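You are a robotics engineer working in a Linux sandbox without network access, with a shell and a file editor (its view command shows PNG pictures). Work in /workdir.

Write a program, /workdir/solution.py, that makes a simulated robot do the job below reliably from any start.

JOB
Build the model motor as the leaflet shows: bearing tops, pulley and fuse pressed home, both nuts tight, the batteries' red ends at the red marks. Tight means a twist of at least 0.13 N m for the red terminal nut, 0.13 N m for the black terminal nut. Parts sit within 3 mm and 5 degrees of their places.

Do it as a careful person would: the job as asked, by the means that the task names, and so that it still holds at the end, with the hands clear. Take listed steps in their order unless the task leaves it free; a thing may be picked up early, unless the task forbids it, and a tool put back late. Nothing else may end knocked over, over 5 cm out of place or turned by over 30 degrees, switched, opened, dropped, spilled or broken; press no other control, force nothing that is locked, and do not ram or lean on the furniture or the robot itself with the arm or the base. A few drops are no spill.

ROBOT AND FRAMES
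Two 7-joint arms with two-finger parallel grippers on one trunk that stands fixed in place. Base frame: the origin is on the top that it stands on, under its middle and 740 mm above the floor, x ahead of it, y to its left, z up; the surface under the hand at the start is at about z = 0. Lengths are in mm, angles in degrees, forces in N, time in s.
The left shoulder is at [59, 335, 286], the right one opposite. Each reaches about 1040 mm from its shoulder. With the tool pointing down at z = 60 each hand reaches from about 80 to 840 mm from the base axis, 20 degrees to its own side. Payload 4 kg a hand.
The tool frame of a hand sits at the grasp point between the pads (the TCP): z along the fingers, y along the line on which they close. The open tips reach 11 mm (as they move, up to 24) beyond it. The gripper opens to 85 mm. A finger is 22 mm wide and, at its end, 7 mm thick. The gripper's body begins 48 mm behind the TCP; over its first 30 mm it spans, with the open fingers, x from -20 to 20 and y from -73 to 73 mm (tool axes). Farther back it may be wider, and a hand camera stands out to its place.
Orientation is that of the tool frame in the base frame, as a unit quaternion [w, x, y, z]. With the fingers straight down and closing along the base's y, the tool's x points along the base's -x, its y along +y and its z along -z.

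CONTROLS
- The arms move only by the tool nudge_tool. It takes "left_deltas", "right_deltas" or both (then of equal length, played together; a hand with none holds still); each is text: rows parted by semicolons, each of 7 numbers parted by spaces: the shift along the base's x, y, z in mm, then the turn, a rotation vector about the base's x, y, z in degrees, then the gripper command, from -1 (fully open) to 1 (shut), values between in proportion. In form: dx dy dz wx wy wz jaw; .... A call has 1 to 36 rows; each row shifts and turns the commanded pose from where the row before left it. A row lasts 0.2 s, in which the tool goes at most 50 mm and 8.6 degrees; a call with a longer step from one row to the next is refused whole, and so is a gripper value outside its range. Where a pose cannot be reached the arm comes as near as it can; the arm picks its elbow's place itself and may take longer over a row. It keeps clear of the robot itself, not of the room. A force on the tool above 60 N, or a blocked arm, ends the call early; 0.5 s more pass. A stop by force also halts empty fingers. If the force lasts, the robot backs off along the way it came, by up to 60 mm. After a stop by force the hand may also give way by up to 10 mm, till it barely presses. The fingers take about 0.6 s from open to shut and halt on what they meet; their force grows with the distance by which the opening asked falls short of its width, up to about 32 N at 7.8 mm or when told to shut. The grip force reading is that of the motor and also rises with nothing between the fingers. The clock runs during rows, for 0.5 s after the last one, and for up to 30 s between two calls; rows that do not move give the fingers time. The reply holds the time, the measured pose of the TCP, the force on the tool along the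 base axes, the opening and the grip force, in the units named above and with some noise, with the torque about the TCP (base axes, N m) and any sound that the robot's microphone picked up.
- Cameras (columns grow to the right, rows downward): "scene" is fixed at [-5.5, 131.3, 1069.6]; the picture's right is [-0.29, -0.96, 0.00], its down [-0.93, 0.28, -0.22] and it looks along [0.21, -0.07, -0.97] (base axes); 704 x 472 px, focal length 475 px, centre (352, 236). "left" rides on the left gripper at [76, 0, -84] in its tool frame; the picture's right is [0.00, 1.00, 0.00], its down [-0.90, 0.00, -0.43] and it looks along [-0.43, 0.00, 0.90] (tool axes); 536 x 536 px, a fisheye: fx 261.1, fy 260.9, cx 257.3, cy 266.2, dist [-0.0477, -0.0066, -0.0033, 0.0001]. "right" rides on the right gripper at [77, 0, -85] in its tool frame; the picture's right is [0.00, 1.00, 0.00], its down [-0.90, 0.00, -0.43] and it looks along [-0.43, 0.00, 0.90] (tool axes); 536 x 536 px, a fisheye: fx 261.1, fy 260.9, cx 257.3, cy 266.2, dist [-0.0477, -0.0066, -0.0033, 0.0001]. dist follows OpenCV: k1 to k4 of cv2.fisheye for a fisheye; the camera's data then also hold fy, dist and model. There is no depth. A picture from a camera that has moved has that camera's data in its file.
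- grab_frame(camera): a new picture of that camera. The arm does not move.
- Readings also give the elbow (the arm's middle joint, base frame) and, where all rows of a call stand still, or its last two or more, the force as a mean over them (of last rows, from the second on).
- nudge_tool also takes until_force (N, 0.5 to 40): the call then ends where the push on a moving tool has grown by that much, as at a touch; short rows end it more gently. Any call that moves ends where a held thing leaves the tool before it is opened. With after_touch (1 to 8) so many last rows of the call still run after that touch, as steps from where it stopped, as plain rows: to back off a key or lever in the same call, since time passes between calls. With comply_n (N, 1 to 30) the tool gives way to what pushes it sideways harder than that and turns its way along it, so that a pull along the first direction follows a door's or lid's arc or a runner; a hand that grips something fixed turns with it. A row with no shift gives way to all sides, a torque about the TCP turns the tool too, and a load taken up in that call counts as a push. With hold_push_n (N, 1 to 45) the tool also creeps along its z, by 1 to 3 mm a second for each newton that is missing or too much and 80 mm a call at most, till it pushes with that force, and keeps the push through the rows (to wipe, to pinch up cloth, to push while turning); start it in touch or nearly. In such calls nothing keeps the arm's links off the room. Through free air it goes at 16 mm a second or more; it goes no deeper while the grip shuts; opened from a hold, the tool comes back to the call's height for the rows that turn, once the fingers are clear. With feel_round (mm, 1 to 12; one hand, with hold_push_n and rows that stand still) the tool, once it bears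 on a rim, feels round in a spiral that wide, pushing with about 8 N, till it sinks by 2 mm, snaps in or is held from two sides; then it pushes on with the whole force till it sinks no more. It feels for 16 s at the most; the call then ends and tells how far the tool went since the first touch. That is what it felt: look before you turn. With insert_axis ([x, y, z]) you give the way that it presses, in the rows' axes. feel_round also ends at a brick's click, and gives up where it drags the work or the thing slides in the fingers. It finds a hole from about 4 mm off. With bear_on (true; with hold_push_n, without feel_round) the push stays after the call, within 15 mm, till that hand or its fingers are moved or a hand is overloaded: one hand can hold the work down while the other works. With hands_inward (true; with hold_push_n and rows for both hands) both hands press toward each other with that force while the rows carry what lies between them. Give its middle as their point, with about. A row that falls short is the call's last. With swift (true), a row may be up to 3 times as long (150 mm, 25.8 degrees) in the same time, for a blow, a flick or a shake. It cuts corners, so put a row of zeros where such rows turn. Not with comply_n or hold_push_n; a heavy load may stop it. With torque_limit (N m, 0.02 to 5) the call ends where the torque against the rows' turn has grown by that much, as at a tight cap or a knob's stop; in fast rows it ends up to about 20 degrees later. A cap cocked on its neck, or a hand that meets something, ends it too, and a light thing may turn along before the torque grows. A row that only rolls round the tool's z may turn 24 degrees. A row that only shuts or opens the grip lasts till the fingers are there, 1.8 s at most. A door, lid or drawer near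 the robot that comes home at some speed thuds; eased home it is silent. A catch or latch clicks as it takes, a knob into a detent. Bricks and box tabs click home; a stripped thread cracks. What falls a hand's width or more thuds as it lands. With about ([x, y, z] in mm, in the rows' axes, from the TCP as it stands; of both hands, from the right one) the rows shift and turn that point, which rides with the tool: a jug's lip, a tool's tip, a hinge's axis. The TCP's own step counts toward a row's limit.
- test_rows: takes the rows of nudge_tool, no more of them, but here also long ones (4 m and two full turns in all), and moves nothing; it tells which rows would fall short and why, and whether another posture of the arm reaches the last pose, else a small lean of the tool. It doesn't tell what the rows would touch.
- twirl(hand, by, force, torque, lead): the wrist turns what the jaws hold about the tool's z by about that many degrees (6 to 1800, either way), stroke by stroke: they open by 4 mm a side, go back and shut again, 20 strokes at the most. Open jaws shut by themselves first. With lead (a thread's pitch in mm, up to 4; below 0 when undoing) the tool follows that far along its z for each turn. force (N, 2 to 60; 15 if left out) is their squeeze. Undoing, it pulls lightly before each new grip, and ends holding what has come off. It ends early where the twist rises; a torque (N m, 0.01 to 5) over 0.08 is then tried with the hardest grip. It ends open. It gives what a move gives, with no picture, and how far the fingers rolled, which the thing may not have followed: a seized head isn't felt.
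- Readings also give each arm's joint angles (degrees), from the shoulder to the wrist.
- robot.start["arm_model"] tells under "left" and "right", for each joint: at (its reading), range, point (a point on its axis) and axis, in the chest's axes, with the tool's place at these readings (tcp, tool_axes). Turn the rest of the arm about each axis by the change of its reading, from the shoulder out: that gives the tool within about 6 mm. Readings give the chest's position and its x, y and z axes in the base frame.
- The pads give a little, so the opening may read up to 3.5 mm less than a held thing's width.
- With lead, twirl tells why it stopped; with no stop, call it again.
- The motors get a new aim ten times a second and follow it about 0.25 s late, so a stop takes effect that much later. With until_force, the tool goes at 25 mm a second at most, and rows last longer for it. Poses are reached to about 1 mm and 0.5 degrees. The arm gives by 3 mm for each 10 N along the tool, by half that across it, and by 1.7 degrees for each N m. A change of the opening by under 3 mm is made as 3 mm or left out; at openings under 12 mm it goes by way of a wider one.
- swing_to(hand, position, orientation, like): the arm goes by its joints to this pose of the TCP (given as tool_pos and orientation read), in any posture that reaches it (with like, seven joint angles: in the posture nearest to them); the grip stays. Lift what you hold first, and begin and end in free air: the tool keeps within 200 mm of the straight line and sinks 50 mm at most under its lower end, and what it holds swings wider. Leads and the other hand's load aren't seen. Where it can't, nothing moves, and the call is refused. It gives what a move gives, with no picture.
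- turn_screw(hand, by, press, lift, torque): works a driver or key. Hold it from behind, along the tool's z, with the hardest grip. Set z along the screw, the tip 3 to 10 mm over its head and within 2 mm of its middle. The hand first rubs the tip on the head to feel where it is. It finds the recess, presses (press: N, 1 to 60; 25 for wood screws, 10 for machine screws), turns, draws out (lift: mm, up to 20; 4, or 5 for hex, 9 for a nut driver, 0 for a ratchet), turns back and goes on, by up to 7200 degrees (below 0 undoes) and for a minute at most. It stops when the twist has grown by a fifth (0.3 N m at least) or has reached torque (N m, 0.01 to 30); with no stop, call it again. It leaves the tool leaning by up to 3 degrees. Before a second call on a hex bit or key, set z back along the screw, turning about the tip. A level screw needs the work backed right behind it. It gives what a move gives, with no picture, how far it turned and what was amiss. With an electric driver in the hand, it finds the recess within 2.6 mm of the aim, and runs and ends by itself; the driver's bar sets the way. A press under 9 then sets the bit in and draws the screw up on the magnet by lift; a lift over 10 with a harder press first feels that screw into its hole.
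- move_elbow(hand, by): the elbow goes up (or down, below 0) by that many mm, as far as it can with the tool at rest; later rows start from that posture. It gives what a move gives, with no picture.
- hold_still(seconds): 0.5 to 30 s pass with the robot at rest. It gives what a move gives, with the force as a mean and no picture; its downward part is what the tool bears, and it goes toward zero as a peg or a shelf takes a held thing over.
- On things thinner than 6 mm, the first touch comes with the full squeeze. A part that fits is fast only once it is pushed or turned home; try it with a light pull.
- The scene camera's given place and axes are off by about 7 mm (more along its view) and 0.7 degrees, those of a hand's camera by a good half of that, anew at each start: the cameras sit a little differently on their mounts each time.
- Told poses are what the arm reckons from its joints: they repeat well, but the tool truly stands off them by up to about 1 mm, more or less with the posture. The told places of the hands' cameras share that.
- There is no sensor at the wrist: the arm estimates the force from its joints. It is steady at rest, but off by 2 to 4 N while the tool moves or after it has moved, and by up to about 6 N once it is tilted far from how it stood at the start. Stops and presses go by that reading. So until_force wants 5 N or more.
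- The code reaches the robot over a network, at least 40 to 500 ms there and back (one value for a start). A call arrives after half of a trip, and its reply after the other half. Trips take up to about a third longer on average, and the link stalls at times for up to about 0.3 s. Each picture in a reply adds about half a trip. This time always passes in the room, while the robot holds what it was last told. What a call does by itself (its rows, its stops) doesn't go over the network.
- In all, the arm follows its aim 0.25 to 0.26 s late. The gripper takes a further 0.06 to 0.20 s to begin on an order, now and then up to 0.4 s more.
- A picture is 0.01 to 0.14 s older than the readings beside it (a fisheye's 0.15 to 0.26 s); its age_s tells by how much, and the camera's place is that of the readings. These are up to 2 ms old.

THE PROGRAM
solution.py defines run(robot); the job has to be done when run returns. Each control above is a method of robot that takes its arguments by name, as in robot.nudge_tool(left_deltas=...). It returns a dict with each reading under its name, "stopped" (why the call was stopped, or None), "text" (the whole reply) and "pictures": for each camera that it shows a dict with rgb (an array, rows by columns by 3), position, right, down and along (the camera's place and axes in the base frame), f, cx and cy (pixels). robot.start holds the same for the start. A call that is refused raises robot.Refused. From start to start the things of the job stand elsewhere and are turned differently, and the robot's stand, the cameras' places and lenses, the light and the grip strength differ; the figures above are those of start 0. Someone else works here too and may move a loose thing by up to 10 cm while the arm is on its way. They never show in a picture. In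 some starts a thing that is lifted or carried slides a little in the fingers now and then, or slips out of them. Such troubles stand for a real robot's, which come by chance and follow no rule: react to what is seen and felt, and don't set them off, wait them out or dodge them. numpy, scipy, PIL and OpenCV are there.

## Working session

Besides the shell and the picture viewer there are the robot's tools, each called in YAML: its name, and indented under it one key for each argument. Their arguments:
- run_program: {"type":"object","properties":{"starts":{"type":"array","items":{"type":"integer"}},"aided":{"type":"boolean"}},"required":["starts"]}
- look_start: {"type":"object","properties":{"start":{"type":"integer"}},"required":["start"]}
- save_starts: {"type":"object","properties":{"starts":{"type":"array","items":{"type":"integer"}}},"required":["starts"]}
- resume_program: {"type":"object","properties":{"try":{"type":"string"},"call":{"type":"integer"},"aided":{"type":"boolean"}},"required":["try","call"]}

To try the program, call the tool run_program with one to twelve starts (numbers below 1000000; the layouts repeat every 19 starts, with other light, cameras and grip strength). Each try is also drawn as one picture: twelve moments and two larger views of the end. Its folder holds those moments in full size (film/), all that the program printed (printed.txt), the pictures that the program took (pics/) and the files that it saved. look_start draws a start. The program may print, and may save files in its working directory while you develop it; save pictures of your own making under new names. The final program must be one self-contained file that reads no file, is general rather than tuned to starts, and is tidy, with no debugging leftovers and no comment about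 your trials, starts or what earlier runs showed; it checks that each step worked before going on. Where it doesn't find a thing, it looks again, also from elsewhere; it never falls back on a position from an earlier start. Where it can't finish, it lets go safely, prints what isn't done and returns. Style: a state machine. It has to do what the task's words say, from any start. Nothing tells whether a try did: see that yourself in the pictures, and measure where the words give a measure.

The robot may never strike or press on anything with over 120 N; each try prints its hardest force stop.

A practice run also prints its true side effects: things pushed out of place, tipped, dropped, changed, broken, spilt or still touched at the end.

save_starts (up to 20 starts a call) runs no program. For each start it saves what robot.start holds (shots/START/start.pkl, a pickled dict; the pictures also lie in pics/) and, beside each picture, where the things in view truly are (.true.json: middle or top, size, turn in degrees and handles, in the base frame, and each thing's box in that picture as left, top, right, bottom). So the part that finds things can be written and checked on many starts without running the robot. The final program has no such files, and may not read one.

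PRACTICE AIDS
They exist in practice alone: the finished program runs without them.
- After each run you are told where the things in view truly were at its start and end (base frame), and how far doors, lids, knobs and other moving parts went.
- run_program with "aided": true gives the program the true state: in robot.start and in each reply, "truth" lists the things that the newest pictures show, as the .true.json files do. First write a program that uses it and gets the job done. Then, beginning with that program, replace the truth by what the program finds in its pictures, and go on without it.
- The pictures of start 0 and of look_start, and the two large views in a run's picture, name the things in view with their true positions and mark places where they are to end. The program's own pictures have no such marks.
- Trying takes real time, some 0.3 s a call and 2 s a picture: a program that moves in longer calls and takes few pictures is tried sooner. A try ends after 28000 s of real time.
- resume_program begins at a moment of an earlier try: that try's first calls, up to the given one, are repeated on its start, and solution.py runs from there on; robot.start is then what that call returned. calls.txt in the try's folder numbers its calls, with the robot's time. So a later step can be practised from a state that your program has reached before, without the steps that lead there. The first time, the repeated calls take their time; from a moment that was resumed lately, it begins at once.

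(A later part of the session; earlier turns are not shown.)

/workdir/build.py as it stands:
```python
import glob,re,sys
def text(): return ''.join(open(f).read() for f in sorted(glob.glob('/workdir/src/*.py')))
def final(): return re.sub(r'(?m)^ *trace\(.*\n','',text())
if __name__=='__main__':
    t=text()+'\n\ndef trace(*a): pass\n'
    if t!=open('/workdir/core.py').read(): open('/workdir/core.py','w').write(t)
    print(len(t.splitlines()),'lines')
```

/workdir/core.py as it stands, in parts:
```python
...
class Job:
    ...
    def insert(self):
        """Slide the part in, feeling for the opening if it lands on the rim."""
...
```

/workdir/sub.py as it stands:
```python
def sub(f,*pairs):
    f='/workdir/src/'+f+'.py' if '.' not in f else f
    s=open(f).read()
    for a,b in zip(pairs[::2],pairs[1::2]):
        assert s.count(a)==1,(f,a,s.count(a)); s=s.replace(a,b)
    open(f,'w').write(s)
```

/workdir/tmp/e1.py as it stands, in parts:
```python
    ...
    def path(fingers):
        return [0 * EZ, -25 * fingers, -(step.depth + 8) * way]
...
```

```bash
cd /workdir && sed -n 1,260p src/k_job.py
```

```text
# ---------------------------------------------------------------------------
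# The job: a state machine whose states are methods that return the next state
# ---------------------------------------------------------------------------

SURVEYS = [
    [(340, 130), (130, 150), (320, 360), (340, -130), (130, -150), (320, -360), (330, -590), (150, -530)],
    [(430, 270), (230, 260), (160, 480), (400, 0), (430, -270), (220, -270), (230, -470), (430, -500)],
    [(520, 350), (330, 520), (60, 200), (150, 0), (60, -200), (520, -350), (250, -740), (500, -680)],
]
ATTEMPTS, LANDED = 10, 1.7


class Job:
    def __init__(self, robot):
        self.sounds = []
        self.arms = [Arm(robot, name, self.sounds) for name in ("left", "right")]
        self.room = Room(self.arms)
        self.bench = Bench(self.room)
        self.fast, self.failures, self.hints = set(), Counter(), []
        self.step = self.part = self.plan = self.held = self.last_seen = self.spot = None
        self.sights, self.regrasps = [], Counter()

    def run(self, state):
        while state is not None:
            trace('state', self, state)
            try:
                state = state()
            except Trouble as trouble:
                name = self.step.name if self.step else "looking"
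                print(f"{name}: {trouble}")
                trace('TROUBLE', trouble)
                self.failures[name] += 1
                state = self.recover if self.failures[name] < ATTEMPTS else self.finish

    def is_done(self, step):
        return step.name in self.bench.built and (step.finish is None or step.name in self.fast)

    # Finding the kit

    def survey(self):
        """Map the table, find the base, and calibrate both hand cameras on it."""
        bench = self.bench
        bench.views = []
        for places in SURVEYS:
            bench.sweep(places)
            self.room.measure(bench.views)
            if bench.find_base(bench.views):
                break
        else:
            raise Trouble("the base is not to be seen")
        for arm in sorted(self.arms, key=self.room.is_parked):
            bench.calibrate(arm)
        bench.sweep([p for p in SURVEYS[0] if all(np.hypot(*(v.eye[:2] - p)) > 110 for v in bench.views)])
        self.room.measure(bench.views)
        bench.seek()
        bench.map_ground()
        return self.take_stock

    def take_stock(self):
        """Make sure of every loose part, looking near the hints and then all over for missing ones."""
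        bench = self.bench
        places = [hint[:2] + by for hint in self.hints for by in ((0, 0), (-50, 50), (40, -60))]
        places += [place for survey in SURVEYS[1:] + SURVEYS[:1] for place in survey]
        bench.decoys = [decoy for decoy in bench.decoys if decoy.misses > 1]
        for _ in range(50):
            trace('stock', [(p.kind.name, round(p.score, 2), np.round(p.middle)) for p in bench.loose if p.score < SURE], [k.name for k in bench.missing()])
            doubtful = [part for part in bench.loose if part.score < SURE]
            if doubtful:
                bench.examine(doubtful[0])
            elif bench.missing() and places:
                bench.sweep(places[:3], 220)
                places = places[3:]
            else:
                break
            bench.seek(on_base=self.step is not None)
        self.hints, bench.views = [], []
        return self.choose

    # Taking a part

    def choose(self):
        """Take the next step of the leaflet, and the loose part that suits it best."""
        if "pop" in self.sounds:
            self.fast -= {step.name for step in STEPS if step.finish != "tighten"}
        self.sounds.clear()
        self.step = next((step for step in STEPS if not self.is_done(step)), None)
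        if self.step is None:
            return self.inspect
        if self.step.name in self.bench.built:
            return getattr(self, self.step.finish)
        parts = [part for part in self.bench.loose if part.kind is self.step.kind]
        if not parts:
            self.failures[self.step.name] += 2
            raise Trouble("the part has not been found")
        seat = seat_station(self.bench, self.step)
        plans = [(plan_carry(part.kind, pick_station(self.bench, part), seat, self.arms), part) for part in parts]
        self.plan, self.part = min(plans, key=lambda p: (p[0].cost if p[0] else 99) + 3 * p[1].misses
                                   - 200 * self.bench.on_base(p[1].middle))
        return self.sight

    def sight(self):
        """Look at the part from straight above, if possible with the hand that is to take it."""
        bench, part, plan, view = self.bench, self.part, self.plan, None
        if plan is not None:
            yaw = heading((plan.pick.frame @ plan.grasp)[:3, 1]) - 90
            rotations = [downward(yaw + a, lean) for a in (0, 30, -30) for lean in (12, 0)]
            view = bench.look_at(part.middle, 165, [plan.arm], rotations)
        self.sights = bench.look_twice(part.middle) if view is None else [view]
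        self.refind()
        return self.prepare

    def refind(self):
        bench, part = self.bench, self.part
        floor, others = PLATE + 2 if bench.on_base(part.middle) else FLOOR, bench.blockers(part)
        found = identify(part.kind, self.sights, part.middle, floor, others, part.frame, part.trust)
        trace('refind', found and (round(found.score, 2), np.round(found.middle, 1), np.round(gap(part.kind.nearest(found.frame, part.frame), part.frame), 1), round(part.kind.foot(found.frame), 1)))
        if found is None or found.score < 0.4:
            bench.loose.remove(part)
            self.hints = [part.middle]
            raise Trouble("the part is not where it was")
        part.frame = part.kind.nearest(steady(part.kind, self.sights, found.frame, others), part.frame)
        trace('part', part)

    def prepare(self):
        """Plan the carry: straight to the seat, or first to a spot where the part can be taken better."""
        bench, part, step = self.bench, self.part, self.step
        source = pick_station(bench, part, bench.clutter(self.sights[0], part.middle))
        toll = 0.8 + self.regrasps[step.name]
        self.plan, direct = plan_route(bench, part, source, seat_station(bench, step), toll)
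        if self.plan is None:
            raise Trouble("there is no way to take the part")
        self.spot = None if direct else self.plan.place
        trace('plan', self.plan.arm.name, round(self.plan.cost, 2), round(self.plan.width, 1), round(self.plan.pick.opening), [round(slope(-(s.frame @ self.plan.grasp)[:3, 2])) for s in (self.plan.pick, self.plan.place)], np.round(self.plan.grasp[:3, 3], 1), '' if direct else 'STAGE')
        return self.approach

    def approach(self):
        """Hover over the part and measure it from there; plan again if it lies otherwise."""
        part, plan, arm = self.part, self.plan, self.plan.arm
        self.room.rise(arm)
        arm.open_to(FULL_OPENING if plan.pick.opening > 60 else 60)
        self.room.travel(arm, backed(plan.pick.frame @ plan.grasp, HOVER), plan.pick.joints)
        self.sights.append(arm.look())
        self.refind()
        distance, angle = gap(part.kind.nearest(part.frame, plan.pick.frame), plan.pick.frame)
        return self.prepare if (distance > 3.5 or angle > 8) and len(self.sights) < 4 else self.pick

    def pick(self):
        """Lower the fingers round the part and close them on it."""
        part, plan, arm = self.part, self.plan, self.plan.arm
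        frame = part.kind.nearest(part.frame, plan.pick.frame)
        tool = frame @ plan.grasp
        arm.open_to(plan.pick.opening)
        arm.slide(backed(tool, 30))
        if arm.probe(tool, 3.0):
            trace('touched', np.round(apply(inverse(tool), arm.tool[:3, 3]), 1), overlap(arm.tool, plan.width, part.cloud))
            if overlap(arm.tool, plan.width, part.cloud) < 3.2:
                part.bumps = np.vstack([part.bumps, apply(arm.tool, finger_ends(plan.pick.opening))])
                arm.slide(backed(arm.tool, HOVER), 8)
                raise Trouble("a finger met something on its way down")
            arm.nudge([np.r_[1.1 * EZ, 0, 0, 0]])
        elif np.ptp(part.cloud[:, 2]) < 8:
            arm.probe(shifted(tool, -4 * EZ), 0.8)
        arm.open_to(0)
        trace('closed', arm.width, plan.width, np.round(apply(inverse(tool), arm.tool[:3, 3]), 1))
        if not plan.width - 4 < arm.width < plan.width + 2:
            self.miss()
        self.held = inverse(arm.tool) @ frame
        self.held[1, 3] = inverse(plan.grasp)[1, 3]
        self.measure_grasp(arm.look())
        self.bench.loose.remove(part)
        self.hints = [part.middle]
        arm.load = apply(self.held, corners(part.kind.shape.low, part.kind.shape.high))
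        trace('inhand', self)
        arm.slide(shifted(arm.tool, 25 * EZ), 6)
        return self.carry if self.spot is None else self.set_down

    def measure_grasp(self, view):
        """Correct the part's place across the pads from a picture taken before it is lifted."""
        arm, kind = self.plan.arm, self.part.kind
        found = max((fit(kind.shape, arm.tool @ self.held, [view], (1.2, 0.3, 0.1, 0.3, 0.3, 0.3), widths,
                         basis=arm.tool[:3, :3]) for widths in ((5, 3.5, 2.5, 1.5), (2.5, 2, 1.5))),
                    key=lambda f: f.support)
        trace('grasp', round(found.support, 2), np.round(apply(inverse(arm.tool) @ found.frame, kind.shape.middle) - apply(self.held, kind.shape.middle), 2))
        if found.support > 0.45:
            self.held = inverse(arm.tool) @ found.frame

    def miss(self):
        """Let go after a grasp that failed; what is missed twice with empty fingers is no part."""
        part, arm = self.part, self.plan.arm
        part.misses += 1 if arm.width < 3 else 0.1
        arm.open_to(self.plan.pick.opening)
        arm.slide(backed(arm.tool, HOVER), 8)
        if part.misses >= 2:
            self.bench.loose.remove(part)
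            self.bench.decoys.append(part)
        raise Trouble("the fingers did not close on the part")

    # Carrying it

    def holds(self):
        return self.held is not None and self.plan.arm.width > 2.5

    def check_hold(self, view):
        """Make sure that the part is still held, and note how far it has slid down in the fingers."""
        arm, kind = self.plan.arm, self.part.kind
        self.hints = [self.hints[0], (self.hints[0] + arm.tool[:3, 3]) / 2, arm.tool[:3, 3]]
        if not self.holds():
            raise Trouble("the part has slipped out of the fingers")
        before = arm.tool @ self.held
        fits = [fit(kind.shape, shifted(before, -slide * EZ), [view], (0.3, 0.3, 1 if slide else 0.3, 0.3, 0.3, 0.3),
                    (2.5, 2, 1.5), self.bench.blockers()) for slide in (0, *range(3, 15, 2))]
        best = max(fits, key=lambda f: f.support * (1.08 if f is fits[0] else 1))
        slide = (apply(before, kind.shape.middle) - apply(best.frame, kind.shape.middle))[2]
        trace('hold', ' '.join(f'{f.support:.2f}' for f in fits), round(slide, 1))
        if best.support > 0.42 and slide > 1.8:
            self.held = inverse(arm.tool) @ shifted(before, -slide * EZ)
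            arm.load = apply(self.held, corners(kind.shape.low, kind.shape.high))
        trace('inhand', self)

    def seated(self):
        """The tool's pose with the held part in its seat."""
        goal, kind = self.bench.goal(self.step), self.step.kind
        if kind.round_axis is not None:
            goal = kind.spun(goal, (self.plan.arm.tool @ self.held)[:3, 1])
        return goal @ inverse(self.held)

    def observe(self):
        """Measure the held part and the base in one picture; tells whether the base is still there."""
        arm = self.plan.arm
        view = arm.look()
        self.check_hold(view)
        return self.bench.track_base([view], [(self.step.kind.shape, arm.tool @ self.held, 1.0)])

    def stand_at(self, station):
        """Where the hand, holding the part as it does, best stands at a station; None if nowhere."""
        arm, grasp = self.plan.arm, inverse(self.held)
        bearing = Bearing(grasp[:3, :3], self.plan.width, grasp[None, :3, 3], np.zeros(1))
        found = station.stands(bearing, [arm], np.inf).get(arm)
        return found and found[1][0]

    def carry(self):
        """Take the part over its seat and line it up."""
        arm, step, plan = self.plan.arm, self.step, self.plan
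        hover = shifted(plan.place.frame @ plan.grasp, -self.bench.way(step) * (step.depth + 7))
        self.room.travel(arm, self.room.raised(arm, hover), plan.place.joints)
        if not self.observe():
            self.bench.regain_base()
            raise Trouble("the base has been moved")
        arm.slide(shifted(self.seated(), -self.bench.way(step) * (step.depth + 8)), 12)
        return self.insert

    def set_down(self):
        """Stand the held part on a free spot, to take it again from there."""
        bench, part, arm = self.bench, self.part, self.plan.arm
        stations = (table_station(bench, part, lying(part.kind, rest, spot))
                    for rest in [part.frame[:3, :3]] + part.kind.stands for spot in bench.free_spots(part, 6))
        stand, self.spot = self.spot or next(filter(None, map(self.stand_at, stations)), None), None
        if stand is None:
```

```bash
cd /workdir && sed -n 261,510p src/k_job.py
```

```text
            raise Trouble("there is no free spot to set the part down")
        self.regrasps[self.step.name] += 1
        self.room.travel(arm, self.room.raised(arm, stand.frame @ inverse(self.held)), stand.joints)
        self.check_hold(arm.look())
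        tool = stand.frame @ inverse(self.held)
        arm.slide(shifted(tool, 22 * EZ))
        arm.probe(shifted(tool, -4 * EZ))
        part.frame = arm.tool @ self.held
        trace('set', part.kind.foot(part.frame))
        bench.loose.append(Part(part.kind, shifted(part.frame, -part.kind.foot(part.frame) * EZ), trust=1.15))
        self.let_go(stand.opening)
        return self.choose

    def let_go(self, opening):
        arm = self.plan.arm
        arm.open_to(opening)
        arm.load, self.held, self.hints = NOTHING, None, []
        with suppress(Trouble):
            arm.slide(backed(arm.tool, 25), 6)

    # Putting it in place

    def insert(self):
        """Slide the part in, feeling for the opening if it lands on the rim."""
        arm, step, way = self.plan.arm, self.step, self.bench.way(self.step)
        if not self.observe():
            raise Trouble("the base is not to be seen")
        arm.slide(shifted(self.seated(), -way * (step.depth + 3)), 2)
        trace('lined', np.round(arm.tool[:3, 3] - self.seated()[:3, 3] + way * (step.depth + 3), 2))
        self.sounds.clear()
        method = {"pinch": self.thread_on, "tighten": self.start_nut}.get(step.finish, self.lower_in)
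        if not method(arm, way):
            arm.slide(shifted(arm.tool, -way * (step.depth + 8)), 3)
            raise Trouble("the part would not go in")
        if "snap" in self.sounds:
            self.fast.add(step.name)
        self.last_seen = arm.tool @ self.held
        self.bench.built[step.name] = step.seat
        self.let_go(max(self.plan.place.opening, arm.width))
        return self.verify

    def shortfall(self, expected):
        """How far the held part is from its seat; if that is not as expected, it may have slid."""
        arm, way = self.plan.arm, self.bench.way(self.step)
        if (self.seated() - arm.tool)[:3, 3] @ way > expected + LANDED or not self.holds():
            self.check_hold(arm.look())
        trace('short', round((self.seated() - arm.tool)[:3, 3] @ way, 1), 'of', self.step.depth, np.round((arm.tool - self.seated())[:2, 3], 2))
        return (self.seated() - arm.tool)[:3, 3] @ way

    def lower_in(self, arm, way):
        step = self.step
        arm.probe(shifted(self.seated(), way * (-step.drop or 3)), 1.5)
        short = self.shortfall(step.drop)
        for spiral, enough in ((2.5, step.drop + LANDED), (4, max(step.depth - 3.5, step.drop + LANDED))):
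            if short > enough and "snap" not in self.sounds:
                arm.nudge([np.zeros(6)] * 3, hold_push_n=PRESS if step.finish else 8, feel_round=spiral,
                          insert_axis=way.tolist())
                short = self.shortfall(step.drop)
        if "snap" in self.sounds:
            return True
        if not -4 < short < max(min(step.depth - 3, 7), step.drop + LANDED):
            return False
        if step.finish == "press":
            arm.probe(shifted(arm.tool, 24 * way), force=PRESS)
        return True

    def thread_on(self, arm, way):
        """Slide the pulley over the shaft's end with a push too light to move the base."""
        step, bend = self.step, np.zeros(3)
        across = np.array([np.cross(way, EZ), EZ])
        for offset in ((0, 0), (0, 0), (0, 1), (0, -1), (1, 0), (-1, 0), (0, 2), (0, -2), (1.5, 1.5), (-1.5, 1.5),
                       (1.5, -1.5), (-1.5, -1.5)):
            line = shifted(self.seated(), bend + offset @ across)
            arm.slide(shifted(line, -way * (step.depth + 3)), 2)
            arm.probe(shifted(line, -way * step.drop))
            miss = arm.tool[:3, 3] - line[:3, 3]
            trace('short', round(-miss @ way, 1), 'of', step.depth, offset, np.round(across @ miss, 2))
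            if -miss @ way < 5.5:
                return True
            if self.shortfall(0) < step.depth - 2.5:
                bend += offset @ across + miss - way * (miss @ way)
        return False

    def start_nut(self, arm, way):
        """Stand the nut on its stud and give it its first turn; one that finds no thread is upside down."""
        arm.probe(shifted(self.seated(), way))
        short = self.shortfall(self.step.depth)
        if short < 1:
            middle = pose(self.part.kind.shape.middle)
            flip = middle @ pose(rotation=ON_HEAD) @ inverse(middle)
            self.held, self.part.frame = self.held @ flip, self.part.frame @ flip
        if not 1 <= short < self.step.depth + 6:
            return False
        arm.twirl(360)
        return True

    def verify(self):
        """Look at the step's part from two sides to see that it is in its seat."""
        bench, step = self.bench, self.step
        part = bench.placed(step)
        top = np.array([*part.middle[:2], part.cloud[:, 2].max()])
        views = bench.look_twice(top, 160, others=bench.blockers(step)[1:] if top[2] < 50 else None)
        if not bench.track_base(views):
            bench.regain_base()
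            raise Trouble("the base has been moved")
        if not bench.check(step, views, self.last_seen, self.is_done(step)):
            self.fast.discard(step.name)
            self.hints = [part.middle]
            raise Trouble("the part is not in its seat")
        return self.choose

    # Making it fast

    def bring_hand(self, stances, width):
        """Bring the handiest hand over the best of some tool poses, given in the base's frame."""
        bench, options = self.bench, []
        tools = [bench.base.frame @ stance for stance in stances]
        obstacles = bench.obstacles(tools[0][:3, 3], 230, self.step)
        clear = [min(hand_clearance(shifted(tool, z * EZ), width, obstacles) for z in (0, 15)) for tool in tools]
        for arm in self.arms:
            options += [(cost + self.room.is_parked(arm) / 2 - min(room, 6) / 3, arm, stance, joints)
                        for stance, room, joints, cost in zip(stances, clear, *self.room.postures(arm, tools))
                        if room > 0.5 and np.isfinite(cost)]
        if not options:
            raise Trouble("no hand can get at the part")
        _, arm, stance, joints = min(options, key=lambda option: option[0])
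        self.room.rise(arm)
        arm.open_to(max(width, 60))
        self.room.travel(arm, self.room.raised(arm, bench.base.frame @ stance), joints)
        if not bench.track_base([arm.look()]):
            bench.regain_base()
            raise Trouble("the base has been moved")
        arm.open_to(width)
        self.last_seen = bench.goal(self.step)
        return arm, bench.base.frame @ stance

    def press(self):
        """Press the part home with the tips of the shut fingers."""
        step = self.step
        place = [*self.bench.built[step.name][:2, 3], step.seat[2, 3] + step.kind.shape.high[2] + fingertip(0)]
        arm, tool = self.bring_hand([pose(place, downward(yaw)) for yaw in range(0, 360, 30)], 0)
        arm.slide(shifted(tool, 10 * EZ), 12)
        pressed = arm.probe(shifted(tool, -18 * EZ), force=PRESS)
        trace('pressed', pressed, arm.tool[2, 3] - tool[2, 3])
        arm.slide(shifted(tool, 25 * EZ), 8)
        if not pressed:
            raise Trouble("the fingertips met nothing")
        self.fast.add(step.name)
        return self.verify

    def pinch(self):
        """Squeeze the pulley home against the end of the commutator, so that the posts bear no load."""
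        x, y, _ = apply(self.bench.built["armature"], (46.2 + HUB_SPAN / 2, 0, 0))
        stances = [pose((x, y + side * (PAD_HALF_WIDTH + 5.3), AXIS_Z - 7 + fingertip(HUB_SPAN)), downward(yaw))
                   for side in BOTH for yaw in (90, 270)]
        arm, tool = self.bring_hand(stances, HUB_SPAN + 14)
        outward = unit(np.cross(self.bench.way(self.step), EZ))
        outward *= np.sign(outward @ (tool[:3, 3] - self.last_seen[:3, 3]))
        for aside in (0, 0.8, 1.6):
            arm.slide(shifted(tool, 28 * EZ + aside * outward), 12)
            arm.probe(shifted(tool, aside * outward), 2.0)
            trace('pinch', aside, arm.tool[2, 3] - tool[2, 3], (arm.tool[:3, 3] - tool[:3, 3]) @ outward)
            if arm.tool[2, 3] < tool[2, 3] + 3:
                arm.open_to(HUB_SPAN - 9)
                break
        span = arm.width
        trace('span', span)
        arm.open_to(HUB_SPAN + 14)
        arm.slide(shifted(arm.tool, 35 * EZ), 8)
        if "snap" not in self.sounds and abs(span - HUB_SPAN) > 0.8:
            self.failures[self.step.name] += 1
        else:
            self.fast.add(self.step.name)
        if self.failures[self.step.name] >= ATTEMPTS:
            raise Trouble("the pulley would not go home")
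        return self.verify

    def tighten(self):
        """Run the nut down till it resists, and again to prove that it turns no further."""
        step = self.step
        place = [*step.seat[:2, 3], step.seat[2, 3] + 4.5 + fingertip(18)]
        arm, tool = self.bring_hand([pose(place, downward(yaw)) for yaw in range(0, 360, 30)], 28)
        arm.slide(shifted(tool, 22 * EZ), 12)
        arm.probe(tool, 2.0)
        for _ in range(6 if arm.tool[2, 3] < tool[2, 3] + 4 else 0):
            rolled, resisted = arm.twirl(1800)
            if resisted and rolled < 20:
                self.fast.add(step.name)
                break
        arm.slide(shifted(arm.tool, 30 * EZ), 8)
        if step.name not in self.fast:
            self.failures[step.name] += 2
        if self.failures[step.name] >= ATTEMPTS:
            raise Trouble("the nut would not come tight")
        return self.verify

    # Troubles and the end

    def recover(self):
        """Lift the hands clear; go on with a part that is still held, else take stock again."""
        if self.held is not None and not self.holds():
            self.plan.arm.load, self.held = NOTHING, None
        for arm in self.arms:
            self.room.rise(arm)
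        if not all(arm.calibrated for arm in self.arms):
            return self.survey
        if self.held is None:
            return self.take_stock
        return self.set_down

    def inspect(self):
        """Look the whole motor over; any step that is found amiss is taken up again."""
        bench, views = self.bench, []
        for _ in range(4):
            views += filter(None, [bench.look_at(bench.base.middle, 200, rotations=ALL_ROUND, unlike=views)])
        if not views or not bench.track_base(views):
            bench.regain_base()
            raise Trouble("the base has been moved")
        amiss = [step for step in STEPS if not bench.check(step, views, bench.placed(step).frame, True)]
        if amiss:
            self.fast -= {step.name for step in amiss}
            self.hints = [bench.base.middle]
            raise Trouble("not in their seats: " + ", ".join(step.name for step in amiss))
        return self.finish

    def finish(self):
        """Let go of anything still held, take the hands away, and say what is not done."""
        with suppress(Trouble):
            if self.holds():
                self.set_down()
        for arm in self.arms:
            with suppress(Trouble):
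                if len(arm.load):
                    arm.probe(shifted(arm.tool, -EZ * (arm.lowest(arm.tool) + 3)), 8)
                    self.let_go(min(self.plan.width + 10, FULL_OPENING))
            with suppress(Trouble):
                self.room.park(arm)
        undone = [step.name for step in STEPS if not self.is_done(step)]
        print("Not done: " + ", ".join(undone) if undone else "The motor is built.")


def run(robot):
    job = Job(robot)
    job.run(job.survey)
```

```bash
cd /workdir && tail -n 3 runs/020_start*/log.txt; cat lg; cat tmp/pr.py; df -h /workdir | tail -1; du -sh runs
```

```text
==> runs/020_start19/log.txt <==
[1046 948s] hold 0.44 0.40 0.25 0.06 0.04 0.04 0.09 0.1
[1046 948s]   T inhand [ 0.6  0.7 -0.1] tilt 180 0
[1048 951s] set -0.054595252556125705

==> runs/020_start20/log.txt <==
[768 1023s] direct inf
[768 1024s] TROUBLE there is no way to take the part
[768 1024s] == finish fuse

==> runs/020_start28/log.txt <==
[972 1194s] check rear battery [(0.74, 1.8), (0.75, 2.4), (0.74, 2.3)] [-0.6 -1.6  0. ]
[972 1194s] check front battery [(0.76, 1.6), (0.76, 1.8), (0.76, 1.7)] [-0.5 -1.4  0. ]
[972 1194s] == finish None
#!/bin/bash
# lg run from to [exclude-regex]
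awk -v a=${2:-0} -v b=${3:-99999} '{ if (match($0,/^\[[0-9]+ /)) n=substr($0,2,RLENGTH-2)+0; if (n>=a && n<=b) print }' /workdir/runs/$1/log.txt | grep -Ev "${4:-== (sight|prepare|approach|choose|carry|insert|recover)|steady|T part|base 0\.[5-9]}" | sed -E 's/^\[([0-9]+) [0-9]+s\]/\1/; s/array//g; s/  +/ /g; s/([0-9]\.[0-9]{2})[0-9]+/\1/g' | cut -c1-170
from off import *
import dev
core.trace=lambda *a: print('  ',*a) if a[0]!='part' else None
for a in sys.argv[1:]:
    run,call=a.split(':'); job,name=dev.load(run,int(call)); print(a,name,job.step.name); t0=time.time(); job.part.trust=1
    try: job.refind(); print('   up',np.round(job.part.frame[:3,2],2)); job.prepare()
    except Trouble as e: print(e)
    print('   time',round(time.time()-t0,1))
/dev/vda        252G  4.7G   77G   6% /
3.3G	runs
```

```bash
cd /workdir && cat > tmp/e3.py <<'EOF'
import sys; sys.path.insert(0,'/workdir')
from sub import sub
sub('j_grasp', '''    targets, best, least = [(0.0, seat)], (None, True), np.inf
    for share, enough in ((1.0, 3.2), (0.6, 5.6), (0.6, np.inf)):
''','''    def risk(cost):
        return share * cost + 1.5 * max(cost - 5.5, 0)

    targets, best, least = [(0.0, seat)], (None, True), np.inf
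    for share, enough in ((1.0, 3.2), (0.6, 5.6), (0.6, np.inf)):
''','''            if plan is not None:
                best, least = (plan, target is seat), ahead + share * plan.cost - 0.1
''','''            if plan is not None and ahead + risk(plan.cost) < least:
                best, least = (plan, target is seat), ahead + risk(plan.cost) - 0.1
''','''(ahead + share * cost + toll, stop)''','''(ahead + risk(cost) + toll, stop)''')
EOF
python tmp/e3.py; grep -n "== sight fuse" runs/020_start28/log.txt; grep -n "== prepare red nut" runs/020_start19/log.txt | head -3; grep "== prepare fuse" runs/020_start2*/log.txt | head
```

```text
526:[792 996s] == sight fuse
542:[818 1016s] == sight fuse
423:[662 585s] == prepare red nut
444:[689 616s] == prepare red nut
466:[720 647s] == prepare red nut
runs/020_start20/log.txt:[677 948s] == prepare fuse
runs/020_start20/log.txt:[687 956s] == prepare fuse
runs/020_start20/log.txt:[697 965s] == prepare fuse
runs/020_start20/log.txt:[708 974s] == prepare fuse
runs/020_start20/log.txt:[718 981s] == prepare fuse
runs/020_start20/log.txt:[728 990s] == prepare fuse
runs/020_start20/log.txt:[738 999s] == prepare fuse
runs/020_start20/log.txt:[748 1007s] == prepare fuse
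runs/020_start20/log.txt:[758 1015s] == prepare fuse
runs/020_start20/log.txt:[768 1023s] == prepare fuse
```

```bash
cd /workdir && python build.py && grep "== prepare fuse" runs/020_start28/log.txt; ./py tmp/pr.py 020_start19:662 020_start28:802 2>&1 | tail -40
```

```text
2442 lines
[802 1005s] == prepare fuse
[829 1025s] == prepare fuse
   first 1.88 6.99
   stop [0. 0. 1.] [432. -52.   0.] 0.85
   stop [0. 0. 1.] [168. -76.   0.] 0.85
   stop [0. 0. 1.] [447. 107.   0.] 0.85
   stop [-1.  0.  0.] [432. -52.   0.] 4.52
   stop [-1.  0.  0.] [432. -52.   0.] 4.76
   stop [-1.  0.  0.] [168. -76.   0.] 4.57
   stop [-1.  0.  0.] [168. -76.   0.] 4.77
   stop [-1.  0.  0.] [447. 107.   0.] 4.51
   stop [-1.  0.  0.] [447. 107.   0.] 5.03
   first 3.19 7.75
   first 3.19 7.12
   first 3.19 6.99
   first 5.39 4.33
   first 5.4 4.15
   first 5.43 None
   first 5.54 None
   first 5.54 None
   first 5.7 None
   plan left 4.15 18.6 33 [15, 15] [-18.6   0.    8.5] STAGE
   time 41.2
020_start28:802 prepare fuse
   refind (np.float64(0.83), array([480.5, 325. ,   8.7]), array([1.1, 3.1]), 5.4)
   steady [(0.71, 5.3), (0.75, 5.1)]
   up [-0.61 -0.79 -0.  ]
   first 0.0 7.71
   stop [0. 1. 0.] [198.  92.   0.] 5.39
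   stop [0. 1. 0.] [198.  92.   0.] 5.6
   stop [0. 1. 0.] [177. -37.   0.] 5.39
   stop [0. 1. 0.] [177. -37.   0.] 5.49
   stop [0. 1. 0.] [153. 224.   0.] 5.21
   stop [0. 1. 0.] [153. 224.   0.] 5.21
   first 6.01 6.13
   first 6.01 6.15
   first 6.19 5.49
   first 6.19 5.09
   first 6.29 None
   first 6.55 None
   plan left 5.09 18.8 33 [0, 0] [ 0.  22.7  6.1] STAGE
   time 16.1
```

run_program:
  starts: [19,20,21,22,25,33]
  aided: true

```text
start 19: the program ran to its end; ended at 2350 s after 1051 calls; force stops 0; side effects: none; picture: runs/021_start19/film.png
truly, at the start (base frame, mm): motor base middle [277.0, 32.0, 34.0], turned -24.0 degrees; steel yoke middle [440.0, 236.0, 28.0], turned 170.0 degrees; red magnet middle [365.0, 331.0, 20.0], turned -158.0 degrees; blue magnet middle [319.0, 303.0, 20.0], turned -94.0 degrees; bearing post middle [404.0, 378.0, 31.0], turned 50.0 degrees; bearing post middle [384.0, -174.0, 31.0], turned 109.0 degrees; wound armature middle [443.0, -232.0, 29.0], turned -98.0 degrees; brush holder middle [283.0, -160.0, 29.0], turned -90.0 degrees; brush holder middle [388.0, -380.0, 9.0], turned -9.0 degrees; fat green battery middle [127.0, 194.0, 13.0], turned -99.0 degrees; fat green battery middle [264.0, 236.0, 18.0], turned -92.0 degrees; bearing top middle [359.0, 275.0, 11.0], turned 49.0 degrees; bearing top middle [372.0, -219.0, 11.0], turned -152.0 degrees; orange pulley middle [375.0, -285.0, 12.0], turned -90.0 degrees; red terminal nut middle [313.0, -364.0, 9.0], turned 10.0 degrees; black terminal nut middle [186.0, -280.0, 9.0], turned -27.0 degrees
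truly, at the end (base frame, mm): motor base middle [276.0, 35.0, 34.0], turned -24.0 degrees; steel yoke middle [265.0, 68.0, 37.0], turned -24.0 degrees; red magnet middle [276.0, 93.0, 58.0], turned 156.0 degrees; blue magnet middle [254.0, 42.0, 58.0], turned 156.0 degrees; bearing post middle [343.0, 33.0, 41.0], turned 156.0 degrees; bearing post middle [230.0, 83.0, 41.0], turned 156.0 degrees; wound armature middle [294.0, 55.0, 58.0], turned -19.0 degrees; brush holder middle [327.0, 69.0, 38.0], turned -24.0 degrees; brush holder middle [306.0, 21.0, 38.0], turned 156.0 degrees; fat green battery middle [250.0, -9.0, 27.0], turned -24.0 degrees; fat green battery middle [193.0, 16.0, 27.0], turned -24.0 degrees; bearing top middle [343.0, 33.0, 68.0], turned 156.0 degrees; bearing top middle [230.0, 83.0, 68.0], turned -24.0 degrees; orange pulley middle [360.0, 26.0, 58.0], turned 66.0 degrees; red terminal nut middle [331.0, 78.0, 69.0], turned 130.0 degrees; black terminal nut middle [301.0, 12.0, 69.0], turned 137.0 degrees
front bearing top: the part is not where it was
The motor is built.

start 20: the program ran to its end; ended at 2255 s after 979 calls; force stops 0; side effects: none; picture: runs/021_start20/film.png
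truly, at the start (base frame, mm): motor base middle [270.0, 41.0, 34.0], turned 167.0 degrees; steel yoke middle [434.0, 219.0, 28.0], turned -90.0 degrees; red magnet middle [305.0, 206.0, 20.0], turned -69.0 degrees; blue magnet middle [389.0, 372.0, 20.0], turned -5.0 degrees; bearing post middle [478.0, 273.0, 31.0], turned 84.0 degrees; bearing post middle [392.0, -223.0, 31.0], turned -109.0 degrees; wound armature middle [443.0, -232.0, 29.0], turned -97.0 degrees; brush holder middle [283.0, -160.0, 29.0], turned -90.0 degrees; brush holder middle [290.0, -329.0, 29.0], turned -18.0 degrees; fat green battery middle [83.0, 217.0, 13.0], turned 107.0 degrees; fat green battery middle [148.0, 254.0, 13.0], turned -8.0 degrees; bearing top middle [339.0, 263.0, 11.0], turned 150.0 degrees; bearing top middle [394.0, -169.0, 11.0], turned -85.0 degrees; orange pulley middle [389.0, -318.0, 12.0], turned 75.0 degrees; red terminal nut middle [310.0, -275.0, 12.0], turned -90.0 degrees; black terminal nut middle [239.0, -246.0, 12.0], turned 160.0 degrees
truly, at the end (base frame, mm): motor base middle [268.0, 47.0, 34.0], turned 168.0 degrees; steel yoke middle [286.0, 16.0, 37.0], turned -12.0 degrees; red magnet middle [280.0, -11.0, 58.0], turned 167.0 degrees; blue magnet middle [292.0, 43.0, 58.0], turned -13.0 degrees; bearing post middle [202.0, 35.0, 41.0], turned -12.0 degrees; bearing post middle [323.0, 8.0, 41.0], turned 168.0 degrees; wound armature middle [255.0, 23.0, 58.0], turned 161.0 degrees; brush holder middle [226.0, 2.0, 38.0], turned 168.0 degrees; brush holder middle [237.0, 54.0, 38.0], turned -15.0 degrees; fat green battery middle [83.0, 217.0, 13.0], turned 107.0 degrees; fat green battery middle [148.0, 254.0, 13.0], turned -8.0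 degrees; bearing top middle [323.0, 8.0, 68.0], turned -12.0 degrees; bearing top middle [202.0, 35.0, 68.0], turned 167.0 degrees; orange pulley middle [184.0, 39.0, 58.0], turned 77.0 degrees; red terminal nut middle [224.0, -7.0, 69.0], turned 79.0 degrees; black terminal nut middle [239.0, 63.0, 69.0], turned -104.0 degrees
fuse: a finger met something on its way down
fuse: a finger met something on its way down
fuse: a finger met something on its way down
fuse: a finger met something on its way down
fuse: the fingers did not close on the part
fuse: a finger met something on its way down
fuse: the fingers did not close on the part
fuse: the part has not been found
Not done: fuse, rear battery, front battery

start 21: the program ran to its end; ended at 553 s after 250 calls; force stops 0; side effects: none; picture: runs/021_start21/film.png
truly, at the start (base frame, mm): motor base middle [209.0, 58.0, 34.0], turned -13.0 degrees; steel yoke middle [383.0, 278.0, 28.0], turned -90.0 degrees; red magnet middle [446.0, 462.0, 15.0], turned 175.0 degrees; blue magnet middle [270.0, 270.0, 20.0], turned 62.0 degrees; bearing post middle [357.0, 431.0, 31.0], turned 90.0 degrees; bearing post middle [329.0, -141.0, 31.0], turned 89.0 degrees; wound armature middle [393.0, -182.0, 29.0], turned -97.0 degrees; brush holder middle [233.0, -110.0, 29.0], turned -90.0 degrees; brush holder middle [233.0, -165.0, 29.0], turned -90.0 degrees; fat green battery middle [225.0, 375.0, 18.0], turned -90.0 degrees; fat green battery middle [68.0, 239.0, 13.0], turned 158.0 degrees; bearing top middle [301.0, 353.0, 11.0], turned -48.0 degrees; bearing top middle [281.0, -190.0, 11.0], turned 79.0 degrees; orange pulley middle [307.0, -252.0, 12.0], turned 21.0 degrees; red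 terminal nut middle [257.0, -301.0, 7.0], turned 93.0 degrees; black terminal nut middle [45.0, -228.0, 7.0], turned -8.0 degrees
truly, at the end (base frame, mm): motor base middle [209.0, 58.0, 34.0], turned -13.0 degrees; steel yoke middle [192.0, 89.0, 37.0], turned 166.0 degrees; red magnet middle [198.0, 117.0, 58.0], turned 166.0 degrees; blue magnet middle [270.0, 270.0, 20.0], turned 62.0 degrees; bearing post middle [357.0, 431.0, 31.0], turned 90.0 degrees; bearing post middle [329.0, -141.0, 31.0], turned 89.0 degrees; wound armature middle [393.0, -182.0, 29.0], turned -97.0 degrees; brush holder middle [233.0, -110.0, 29.0], turned -90.0 degrees; brush holder middle [233.0, -165.0, 29.0], turned -90.0 degrees; fat green battery middle [225.0, 375.0, 18.0], turned -90.0 degrees; fat green battery middle [68.0, 239.0, 13.0], turned 158.0 degrees; bearing top middle [301.0, 353.0, 11.0], turned -48.0 degrees; bearing top middle [281.0, -190.0, 11.0], turned 79.0 degrees; orange pulley middle [307.0, -252.0, 12.0], turned 21.0 degrees; red terminal nut middle [257.0, -301.0, 7.0], turned 93.0 degrees; black terminal nut middle [45.0, -228.0, 7.0], turned -8.0 degrees
red magnet: the part is not in its seat
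red magnet: there is no way to take the part
red magnet: there is no way to take the part
red magnet: there is no way to take the part
red magnet: there is no way to take the part
red magnet: there is no way to take the part
red magnet: there is no way to take the part
red magnet: there is no way to take the part
red magnet: there is no way to take the part
red magnet: there is no way to take the part
Not done: red magnet, blue magnet, rear post, front post, armature, rear bearing top, front bearing top, pulley, red side brush holder, black side brush holder, red nut, black nut, fuse, rear battery, front battery

start 22: the program ran to its end; ended at 1926 s after 818 calls; force stops 0; side effects: none; picture: runs/021_start22/film.png
truly, at the start (base frame, mm): motor base middle [336.0, -259.0, 34.0], turned -10.0 degrees; steel yoke middle [433.0, -72.0, 28.0], turned -90.0 degrees; red magnet middle [462.0, -14.0, 20.0], turned 11.0 degrees; blue magnet middle [471.0, 77.0, 20.0], turned -151.0 degrees; bearing post middle [292.0, -8.0, 31.0], turned -81.0 degrees; bearing post middle [385.0, -396.0, 26.0], turned -67.0 degrees; wound armature middle [443.0, -532.0, 29.0], turned -97.0 degrees; brush holder middle [283.0, -460.0, 29.0], turned -90.0 degrees; brush holder middle [283.0, -515.0, 29.0], turned -90.0 degrees; fat green battery middle [127.0, -105.0, 13.0], turned -71.0 degrees; fat green battery middle [275.0, -62.0, 18.0], turned -90.0 degrees; bearing top middle [314.0, -64.0, 11.0], turned 19.0 degrees; bearing top middle [374.0, -540.0, 11.0], turned -134.0 degrees; orange pulley middle [363.0, -617.0, 12.0], turned -23.0 degrees; red terminal nut middle [310.0, -575.0, 12.0], turned -90.0 degrees; black terminal nut middle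 [91.0, -570.0, 7.0], turned -168.0 degrees
truly, at the end (base frame, mm): motor base middle [334.0, -266.0, 34.0], turned -12.0 degrees; steel yoke middle [317.0, -235.0, 37.0], turned 168.0 degrees; red magnet middle [323.0, -208.0, 58.0], turned -12.0 degrees; blue magnet middle [311.0, -263.0, 58.0], turned -12.0 degrees; bearing post middle [280.0, -228.0, 41.0], turned 168.0 degrees; bearing post middle [400.0, -254.0, 41.0], turned -12.0 degrees; wound armature middle [347.0, -242.0, 58.0], turned -17.0 degrees; brush holder middle [366.0, -273.0, 38.0], turned 165.0 degrees; brush holder middle [377.0, -222.0, 38.0], turned -13.0 degrees; fat green battery middle [127.0, -105.0, 13.0], turned -71.0 degrees; fat green battery middle [275.0, -62.0, 18.0], turned -90.0 degrees; bearing top middle [280.0, -228.0, 68.0], turned -12.0 degrees; bearing top middle [400.0, -254.0, 68.0], turned 168.0 degrees; orange pulley middle [418.0, -258.0, 58.0], turned -102.0 degrees; red terminal nut middle [379.0, -212.0, 69.0], turned -132.0 degrees; black terminal nut middle [364.0, -283.0, 69.0], turned -167.0 degrees
fuse: the part would not go in
fuse: there is no free spot to set the part down
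fuse: there is no free spot to set the part down
fuse: there is no free spot to set the part down
fuse: there is no free spot to set the part down
fuse: there is no free spot to set the part down
fuse: there is no free spot to set the part down
fuse: there is no free spot to set the part down
fuse: there is no free spot to set the part down
fuse: there is no free spot to set the part down
Not done: fuse, rear battery, front battery

start 25: the program ran to its end; ended at 960 s after 601 calls; force stops 0; side effects: none; picture: runs/021_start25/film.png
truly, at the start (base frame, mm): motor base middle [219.0, -5.0, 34.0], turned -30.0 degrees; steel yoke middle [383.0, 178.0, 28.0], turned -90.0 degrees; red magnet middle [390.0, 295.0, 20.0], turned 96.0 degrees; blue magnet middle [424.0, 273.0, 20.0], turned 79.0 degrees; bearing post middle [251.0, 286.0, 31.0], turned 163.0 degrees; bearing post middle [334.0, -95.0, 7.0], turned -100.0 degrees; wound armature middle [393.0, -282.0, 29.0], turned -82.0 degrees; brush holder middle [233.0, -210.0, 29.0], turned -90.0 degrees; brush holder middle [350.0, -396.0, 24.0], turned 132.0 degrees; fat green battery middle [67.0, 170.0, 13.0], turned 179.0 degrees; fat green battery middle [43.0, 231.0, 13.0], turned 44.0 degrees; bearing top middle [277.0, 234.0, 11.0], turned 132.0 degrees; bearing top middle [297.0, -262.0, 11.0], turned -90.0 degrees; orange pulley middle [325.0, -335.0, 12.0], turned -90.0 degrees; red terminal nut middle [255.0, -377.0, 12.0], turned 68.0 degrees; black terminal nut middle [210.0, -431.0, 9.0], turned 144.0 degrees
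truly, at the end (base frame, mm): motor base middle [219.0, -5.0, 34.0], turned -30.0 degrees; steel yoke middle [212.0, 29.0, 37.0], turned 150.0 degrees; red magnet middle [226.0, 53.0, 58.0], turned 150.0 degrees; blue magnet middle [198.0, 5.0, 58.0], turned -30.0 degrees; bearing post middle [178.0, 49.0, 41.0], turned 150.0 degrees; bearing post middle [286.0, -13.0, 41.0], turned -30.0 degrees; wound armature middle [238.0, 15.0, 58.0], turned -84.0 degrees; brush holder middle [233.0, -210.0, 29.0], turned -90.0 degrees; brush holder middle [350.0, -396.0, 24.0], turned 132.0 degrees; fat green battery middle [67.0, 170.0, 13.0], turned 179.0 degrees; fat green battery middle [43.0, 231.0, 13.0], turned 44.0 degrees; bearing top middle [393.0, 57.0, 6.0], turned 162.0 degrees; bearing top middle [297.0, -262.0, 11.0], turned -90.0 degrees; orange pulley middle [325.0, -335.0, 12.0], turned -90.0 degrees; red terminal nut middle [255.0, -377.0, 12.0], turned 68.0 degrees; black terminal nut middle [210.0, -431.0, 9.0], turned 144.0 degrees
rear bearing top: the part would not go in
rear bearing top: the part is not where it was
rear bearing top: the part is not where it was
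rear bearing top: the part is not where it was
rear bearing top: the part is not where it was
rear bearing top: the part is not where it was
rear bearing top: the part is not where it was
rear bearing top: the part is not where it was
rear bearing top: the part is not where it was
rear bearing top: the part is not where it was
Not done: rear bearing top, front bearing top, pulley, red side brush holder, black side brush holder, red nut, black nut, fuse, rear battery, front battery

start 33: the program ran to its end; ended at 2258 s after 923 calls; force stops 0; side effects: none; picture: runs/021_start33/film.png
truly, at the start (base frame, mm): motor base middle [279.0, -8.0, 34.0], turned -14.0 degrees; steel yoke middle [392.0, 183.0, 28.0], turned -33.0 degrees; red magnet middle [405.0, 265.0, 20.0], turned -90.0 degrees; blue magnet middle [429.0, 323.0, 20.0], turned -117.0 degrees; bearing post middle [322.0, 242.0, 31.0], turned 114.0 degrees; bearing post middle [331.0, -202.0, 31.0], turned -68.0 degrees; wound armature middle [393.0, -282.0, 29.0], turned -97.0 degrees; brush holder middle [233.0, -210.0, 29.0], turned -90.0 degrees; brush holder middle [361.0, -398.0, 24.0], turned 115.0 degrees; fat green battery middle [14.0, 193.0, 13.0], turned 26.0 degrees; fat green battery middle [59.0, 126.0, 13.0], turned 174.0 degrees; bearing top middle [261.0, 209.0, 11.0], turned 173.0 degrees; bearing top middle [297.0, -262.0, 11.0], turned -90.0 degrees; orange pulley middle [325.0, -335.0, 12.0], turned -90.0 degrees; red terminal nut middle [243.0, -360.0, 12.0], turned 156.0 degrees; black terminal nut middle [195.0, -309.0, 12.0], turned -67.0 degrees
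truly, at the end (base frame, mm): motor base middle [281.0, -6.0, 34.0], turned -14.0 degrees; steel yoke middle [264.0, 25.0, 37.0], turned -14.0 degrees; red magnet middle [270.0, 52.0, 58.0], turned -14.0 degrees; blue magnet middle [257.0, -2.0, 58.0], turned 166.0 degrees; bearing post middle [227.0, 35.0, 41.0], turned -14.0 degrees; bearing post middle [347.0, 4.0, 41.0], turned 166.0 degrees; wound armature middle [294.0, 17.0, 58.0], turned -15.0 degrees; brush holder middle [312.0, -14.0, 38.0], turned 164.0 degrees; brush holder middle [324.0, 37.0, 38.0], turned -17.0 degrees; fat green battery middle [201.0, -40.0, 27.0], turned -14.0 degrees; fat green battery middle [261.0, -55.0, 27.0], turned -15.0 degrees; bearing top middle [227.0, 35.0, 68.0], turned 166.0 degrees; bearing top middle [347.0, 4.0, 68.0], turned 166.0 degrees; orange pulley middle [364.0, -1.0, 58.0], turned -104.0 degrees; red terminal nut middle [327.0, 46.0, 69.0], turned 77.0 degrees; black terminal nut middle [309.0, -24.0, 69.0], turned -26.0 degrees
front bearing top: the left arm fell 211 mm short: stopped (left hand): the held thing left the tool; the commanded pose is now the measured one
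front bearing top: the right arm fell 1 mm short: stopped (right hand): the held thing left the tool; the commanded pose is now the measured one
The motor is built.
```

```bash
cd /workdir && ./lg 021_start21 95 175 | head -70; tail -n1 runs/021_start*/log.txt
```

```text
104 stock [('black nut', 0.49, ([ 45., -228., 8.]))] []
116 stock [] []
124 refind (0.64, ([381.8, 278.7, 27.2]), ([1.2, 0.8]), 4.3)
124 first 0.0 0.74
124 plan right 0.74 17.5 31 [0, 0] [ 0. 29.6 39.1] 
130 refind (0.65, ([381.7, 278.6, 27.1]), ([0.5, 0.7]), 4.2)
130 == pick yoke
134 closed 17.7 17.49 [ 0.4 0.4 -0. ]
136 grasp 0.56 [-0.21 0.07 -0.09]
136 T inhand [-0. 1.1 -0.8] tilt 0 0
141 hold 0.60 0.42 0.42 0.42 0.42 0.43 0.36 -0.2
141 T inhand [ 1.6 0.1 -0.1] tilt 0 0
144 hold 0.55 0.51 0.34 0.35 0.33 0.39 0.32 -0.2
144 T inhand [ 2. -0.3 -0.1] tilt 0 1
145 lined [ 0.05 -0.41 -0.27]
146 short -0.3 of 4.0 [-0.05 0.09]
148 == verify yoke
158 check yoke [(0.63, 0.5), (0.64, 1.0), (0.6, 1.1)] [-0. 0.2 -0.1]
163 refind (0.86, ([445.9, 462. , 13.4]), ([1.5, 0.7]), -1.7)
163 first 0.0 1.06
163 plan left 1.06 34.0 48 [15, 15] [ 0. -5.2 41.6] 
169 refind (0.88, ([446. , 462. , 13.6]), ([1.4, 0.2]), -1.4)
169 == pick red magnet
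173 closed 34.0 34.0 [ 0.8 -0.3 0.1]
175 grasp 0.84 [-0.09 0.01 0.01]
175 T inhand [-0.2 -0.3 -0.3] tilt 0 0
==> runs/021_start19/log.txt <==
[1049 1176s] == finish None

==> runs/021_start20/log.txt <==
[976 1099s] == finish fuse

==> runs/021_start21/log.txt <==
[249 285s] == finish red magnet

==> runs/021_start22/log.txt <==
[812 883s] == finish fuse

==> runs/021_start25/log.txt <==
[598 459s] == finish rear bearing top

==> runs/021_start33/log.txt <==
[919 1117s] == finish None
```

```bash
cd /workdir && grep -n "== choose\|== sight rear bearing" runs/021_start25/log.txt | sed -n 6,12p; ./lg 021_start25 320 460 | head -90
```

```text
175:[284 269s] == choose front post
204:[323 290s] == choose front post
233:[360 312s] == choose armature
234:[360 314s] == sight rear bearing top
268:[398 342s] == choose rear bearing top
269:[398 343s] == sight rear bearing top
283:[426 355s] == choose rear bearing top
323 check front post [(0.63, 0.6), (0.62, 1.3), (0.6, 1.5)] [-0.4 -0.3 0.1]
328 refind (0.68, ([ 393.3, -282.1, 29.3]), ([0.7, 0.6]), 10.5)
328 first 0.0 1.45
328 plan right 1.45 15.8 30 [7, 7] [54.3 0. 14.7] 
334 refind (0.64, ([ 393.1, -282. , 28.8]), ([0.5, 0.2]), 10.0)
334 == pick armature
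338 closed 15.6 15.8 [0.4 0.7 0.7]
340 grasp 0.46 [ 0.15 0.26 -0.01]
340 T inhand [ 0. -0.4 -0.2] tilt 90 0
345 hold 0.54 0.52 0.40 0.30 0.29 0.22 0.24 -0.1
345 T inhand [-0.8 -0.3 0.5] tilt 90 1
348 hold 0.51 0.41 0.41 0.36 0.29 0.21 0.18 -0.1
348 T inhand [-0.1 0. -0.4] tilt 89 1
349 lined [-0.38 -0.48 -0.9 ]
350 short -1.0 of 6.5 [-0.67 0.43]
352 == verify armature
360 check armature [(0.66, 1.0), (0.67, 1.2), (0.66, 1.3)] [-0.8 -0.1 0.2]
364 refind (0.87, ([276.1, 234.9, 11.1]), ([2.2, 8.2]), 4.4)
364 first 0.0 1.42
364 plan right 1.42 32.6 47 [0, 0] [-0. 0. 27.] 
370 refind (0.81, ([276.6, 234.4, 11.3]), ([0.3, 0.9]), 5.2)
370 == pick rear bearing top
374 closed 32.4 32.6 [0.1 0.3 0.2]
376 grasp 0.88 [-0.4 0.26 -0.01]
376 T inhand [-0.5 -0.4 0.4] tilt 0 0
381 hold 0.64 0.63 0.08 0.07 0.20 0.21 0.20 0.0
381 T inhand [ 0.1 -0.8 0. ] tilt 0 0
384 hold 0.73 0.73 0.03 0.05 0.03 0.26 0.26 0.0
384 T inhand [-0.1 -0.6 0.4] tilt 0 0
385 lined [-0.44 -0.64 -0.23]
388 hold 0.79 0.79 0.03 0.08 0.05 0.57 0.56 -0.0
388 T inhand [-0.6 -0.4 0.1] tilt 0 0
388 short 4.2 of 6.0 [ 0.08 -0.16]
389 short -4.8 of 6.0 [-0.35 -0.62]
390 TROUBLE the part would not go in
391 == set_down rear bearing top
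394 hold 0.09 0.05 0.07 0.06 0.18 0.18 0.18 10.9
394 T inhand [-0.5 -0.1 -6.2] tilt 0 0
396 set -2.93
404 refind (0.49, ([392.3, 57. , 6.8]), ([2.5, 0.4]), 0.7)
404 first 0.0 1.41
404 plan right 1.41 32.6 47 [0, 0] [ 0. 0. 27.] 
410 refind (0.0, ([392. , 57.2, 8.1]), ([2.1, 0.9]), 1.9)
410 TROUBLE the part is not where it was
411 == take_stock rear bearing top
411 stock [] ['bearing top']
426 stock [] []
431 refind (0.49, ([392.6, 56.7, 6.9]), ([0.8, 1.7]), 0.8)
431 first 0.0 1.41
431 plan right 1.41 32.6 47 [0, 0] [ 0. 0. 27.] 
437 refind (0.0, ([393. , 56.6, 5.7]), ([0.6, 1.8]), -0.6)
437 TROUBLE the part is not where it was
438 == take_stock rear bearing top
438 stock [] ['bearing top']
453 stock [] []
458 refind (0.45, ([392.5, 57.1, 7.3]), ([0.6, 2.4]), 1.2)
458 first 0.0 1.41
458 plan right 1.41 32.6 47 [0, 0] [ 0. 0. 27.] 
```

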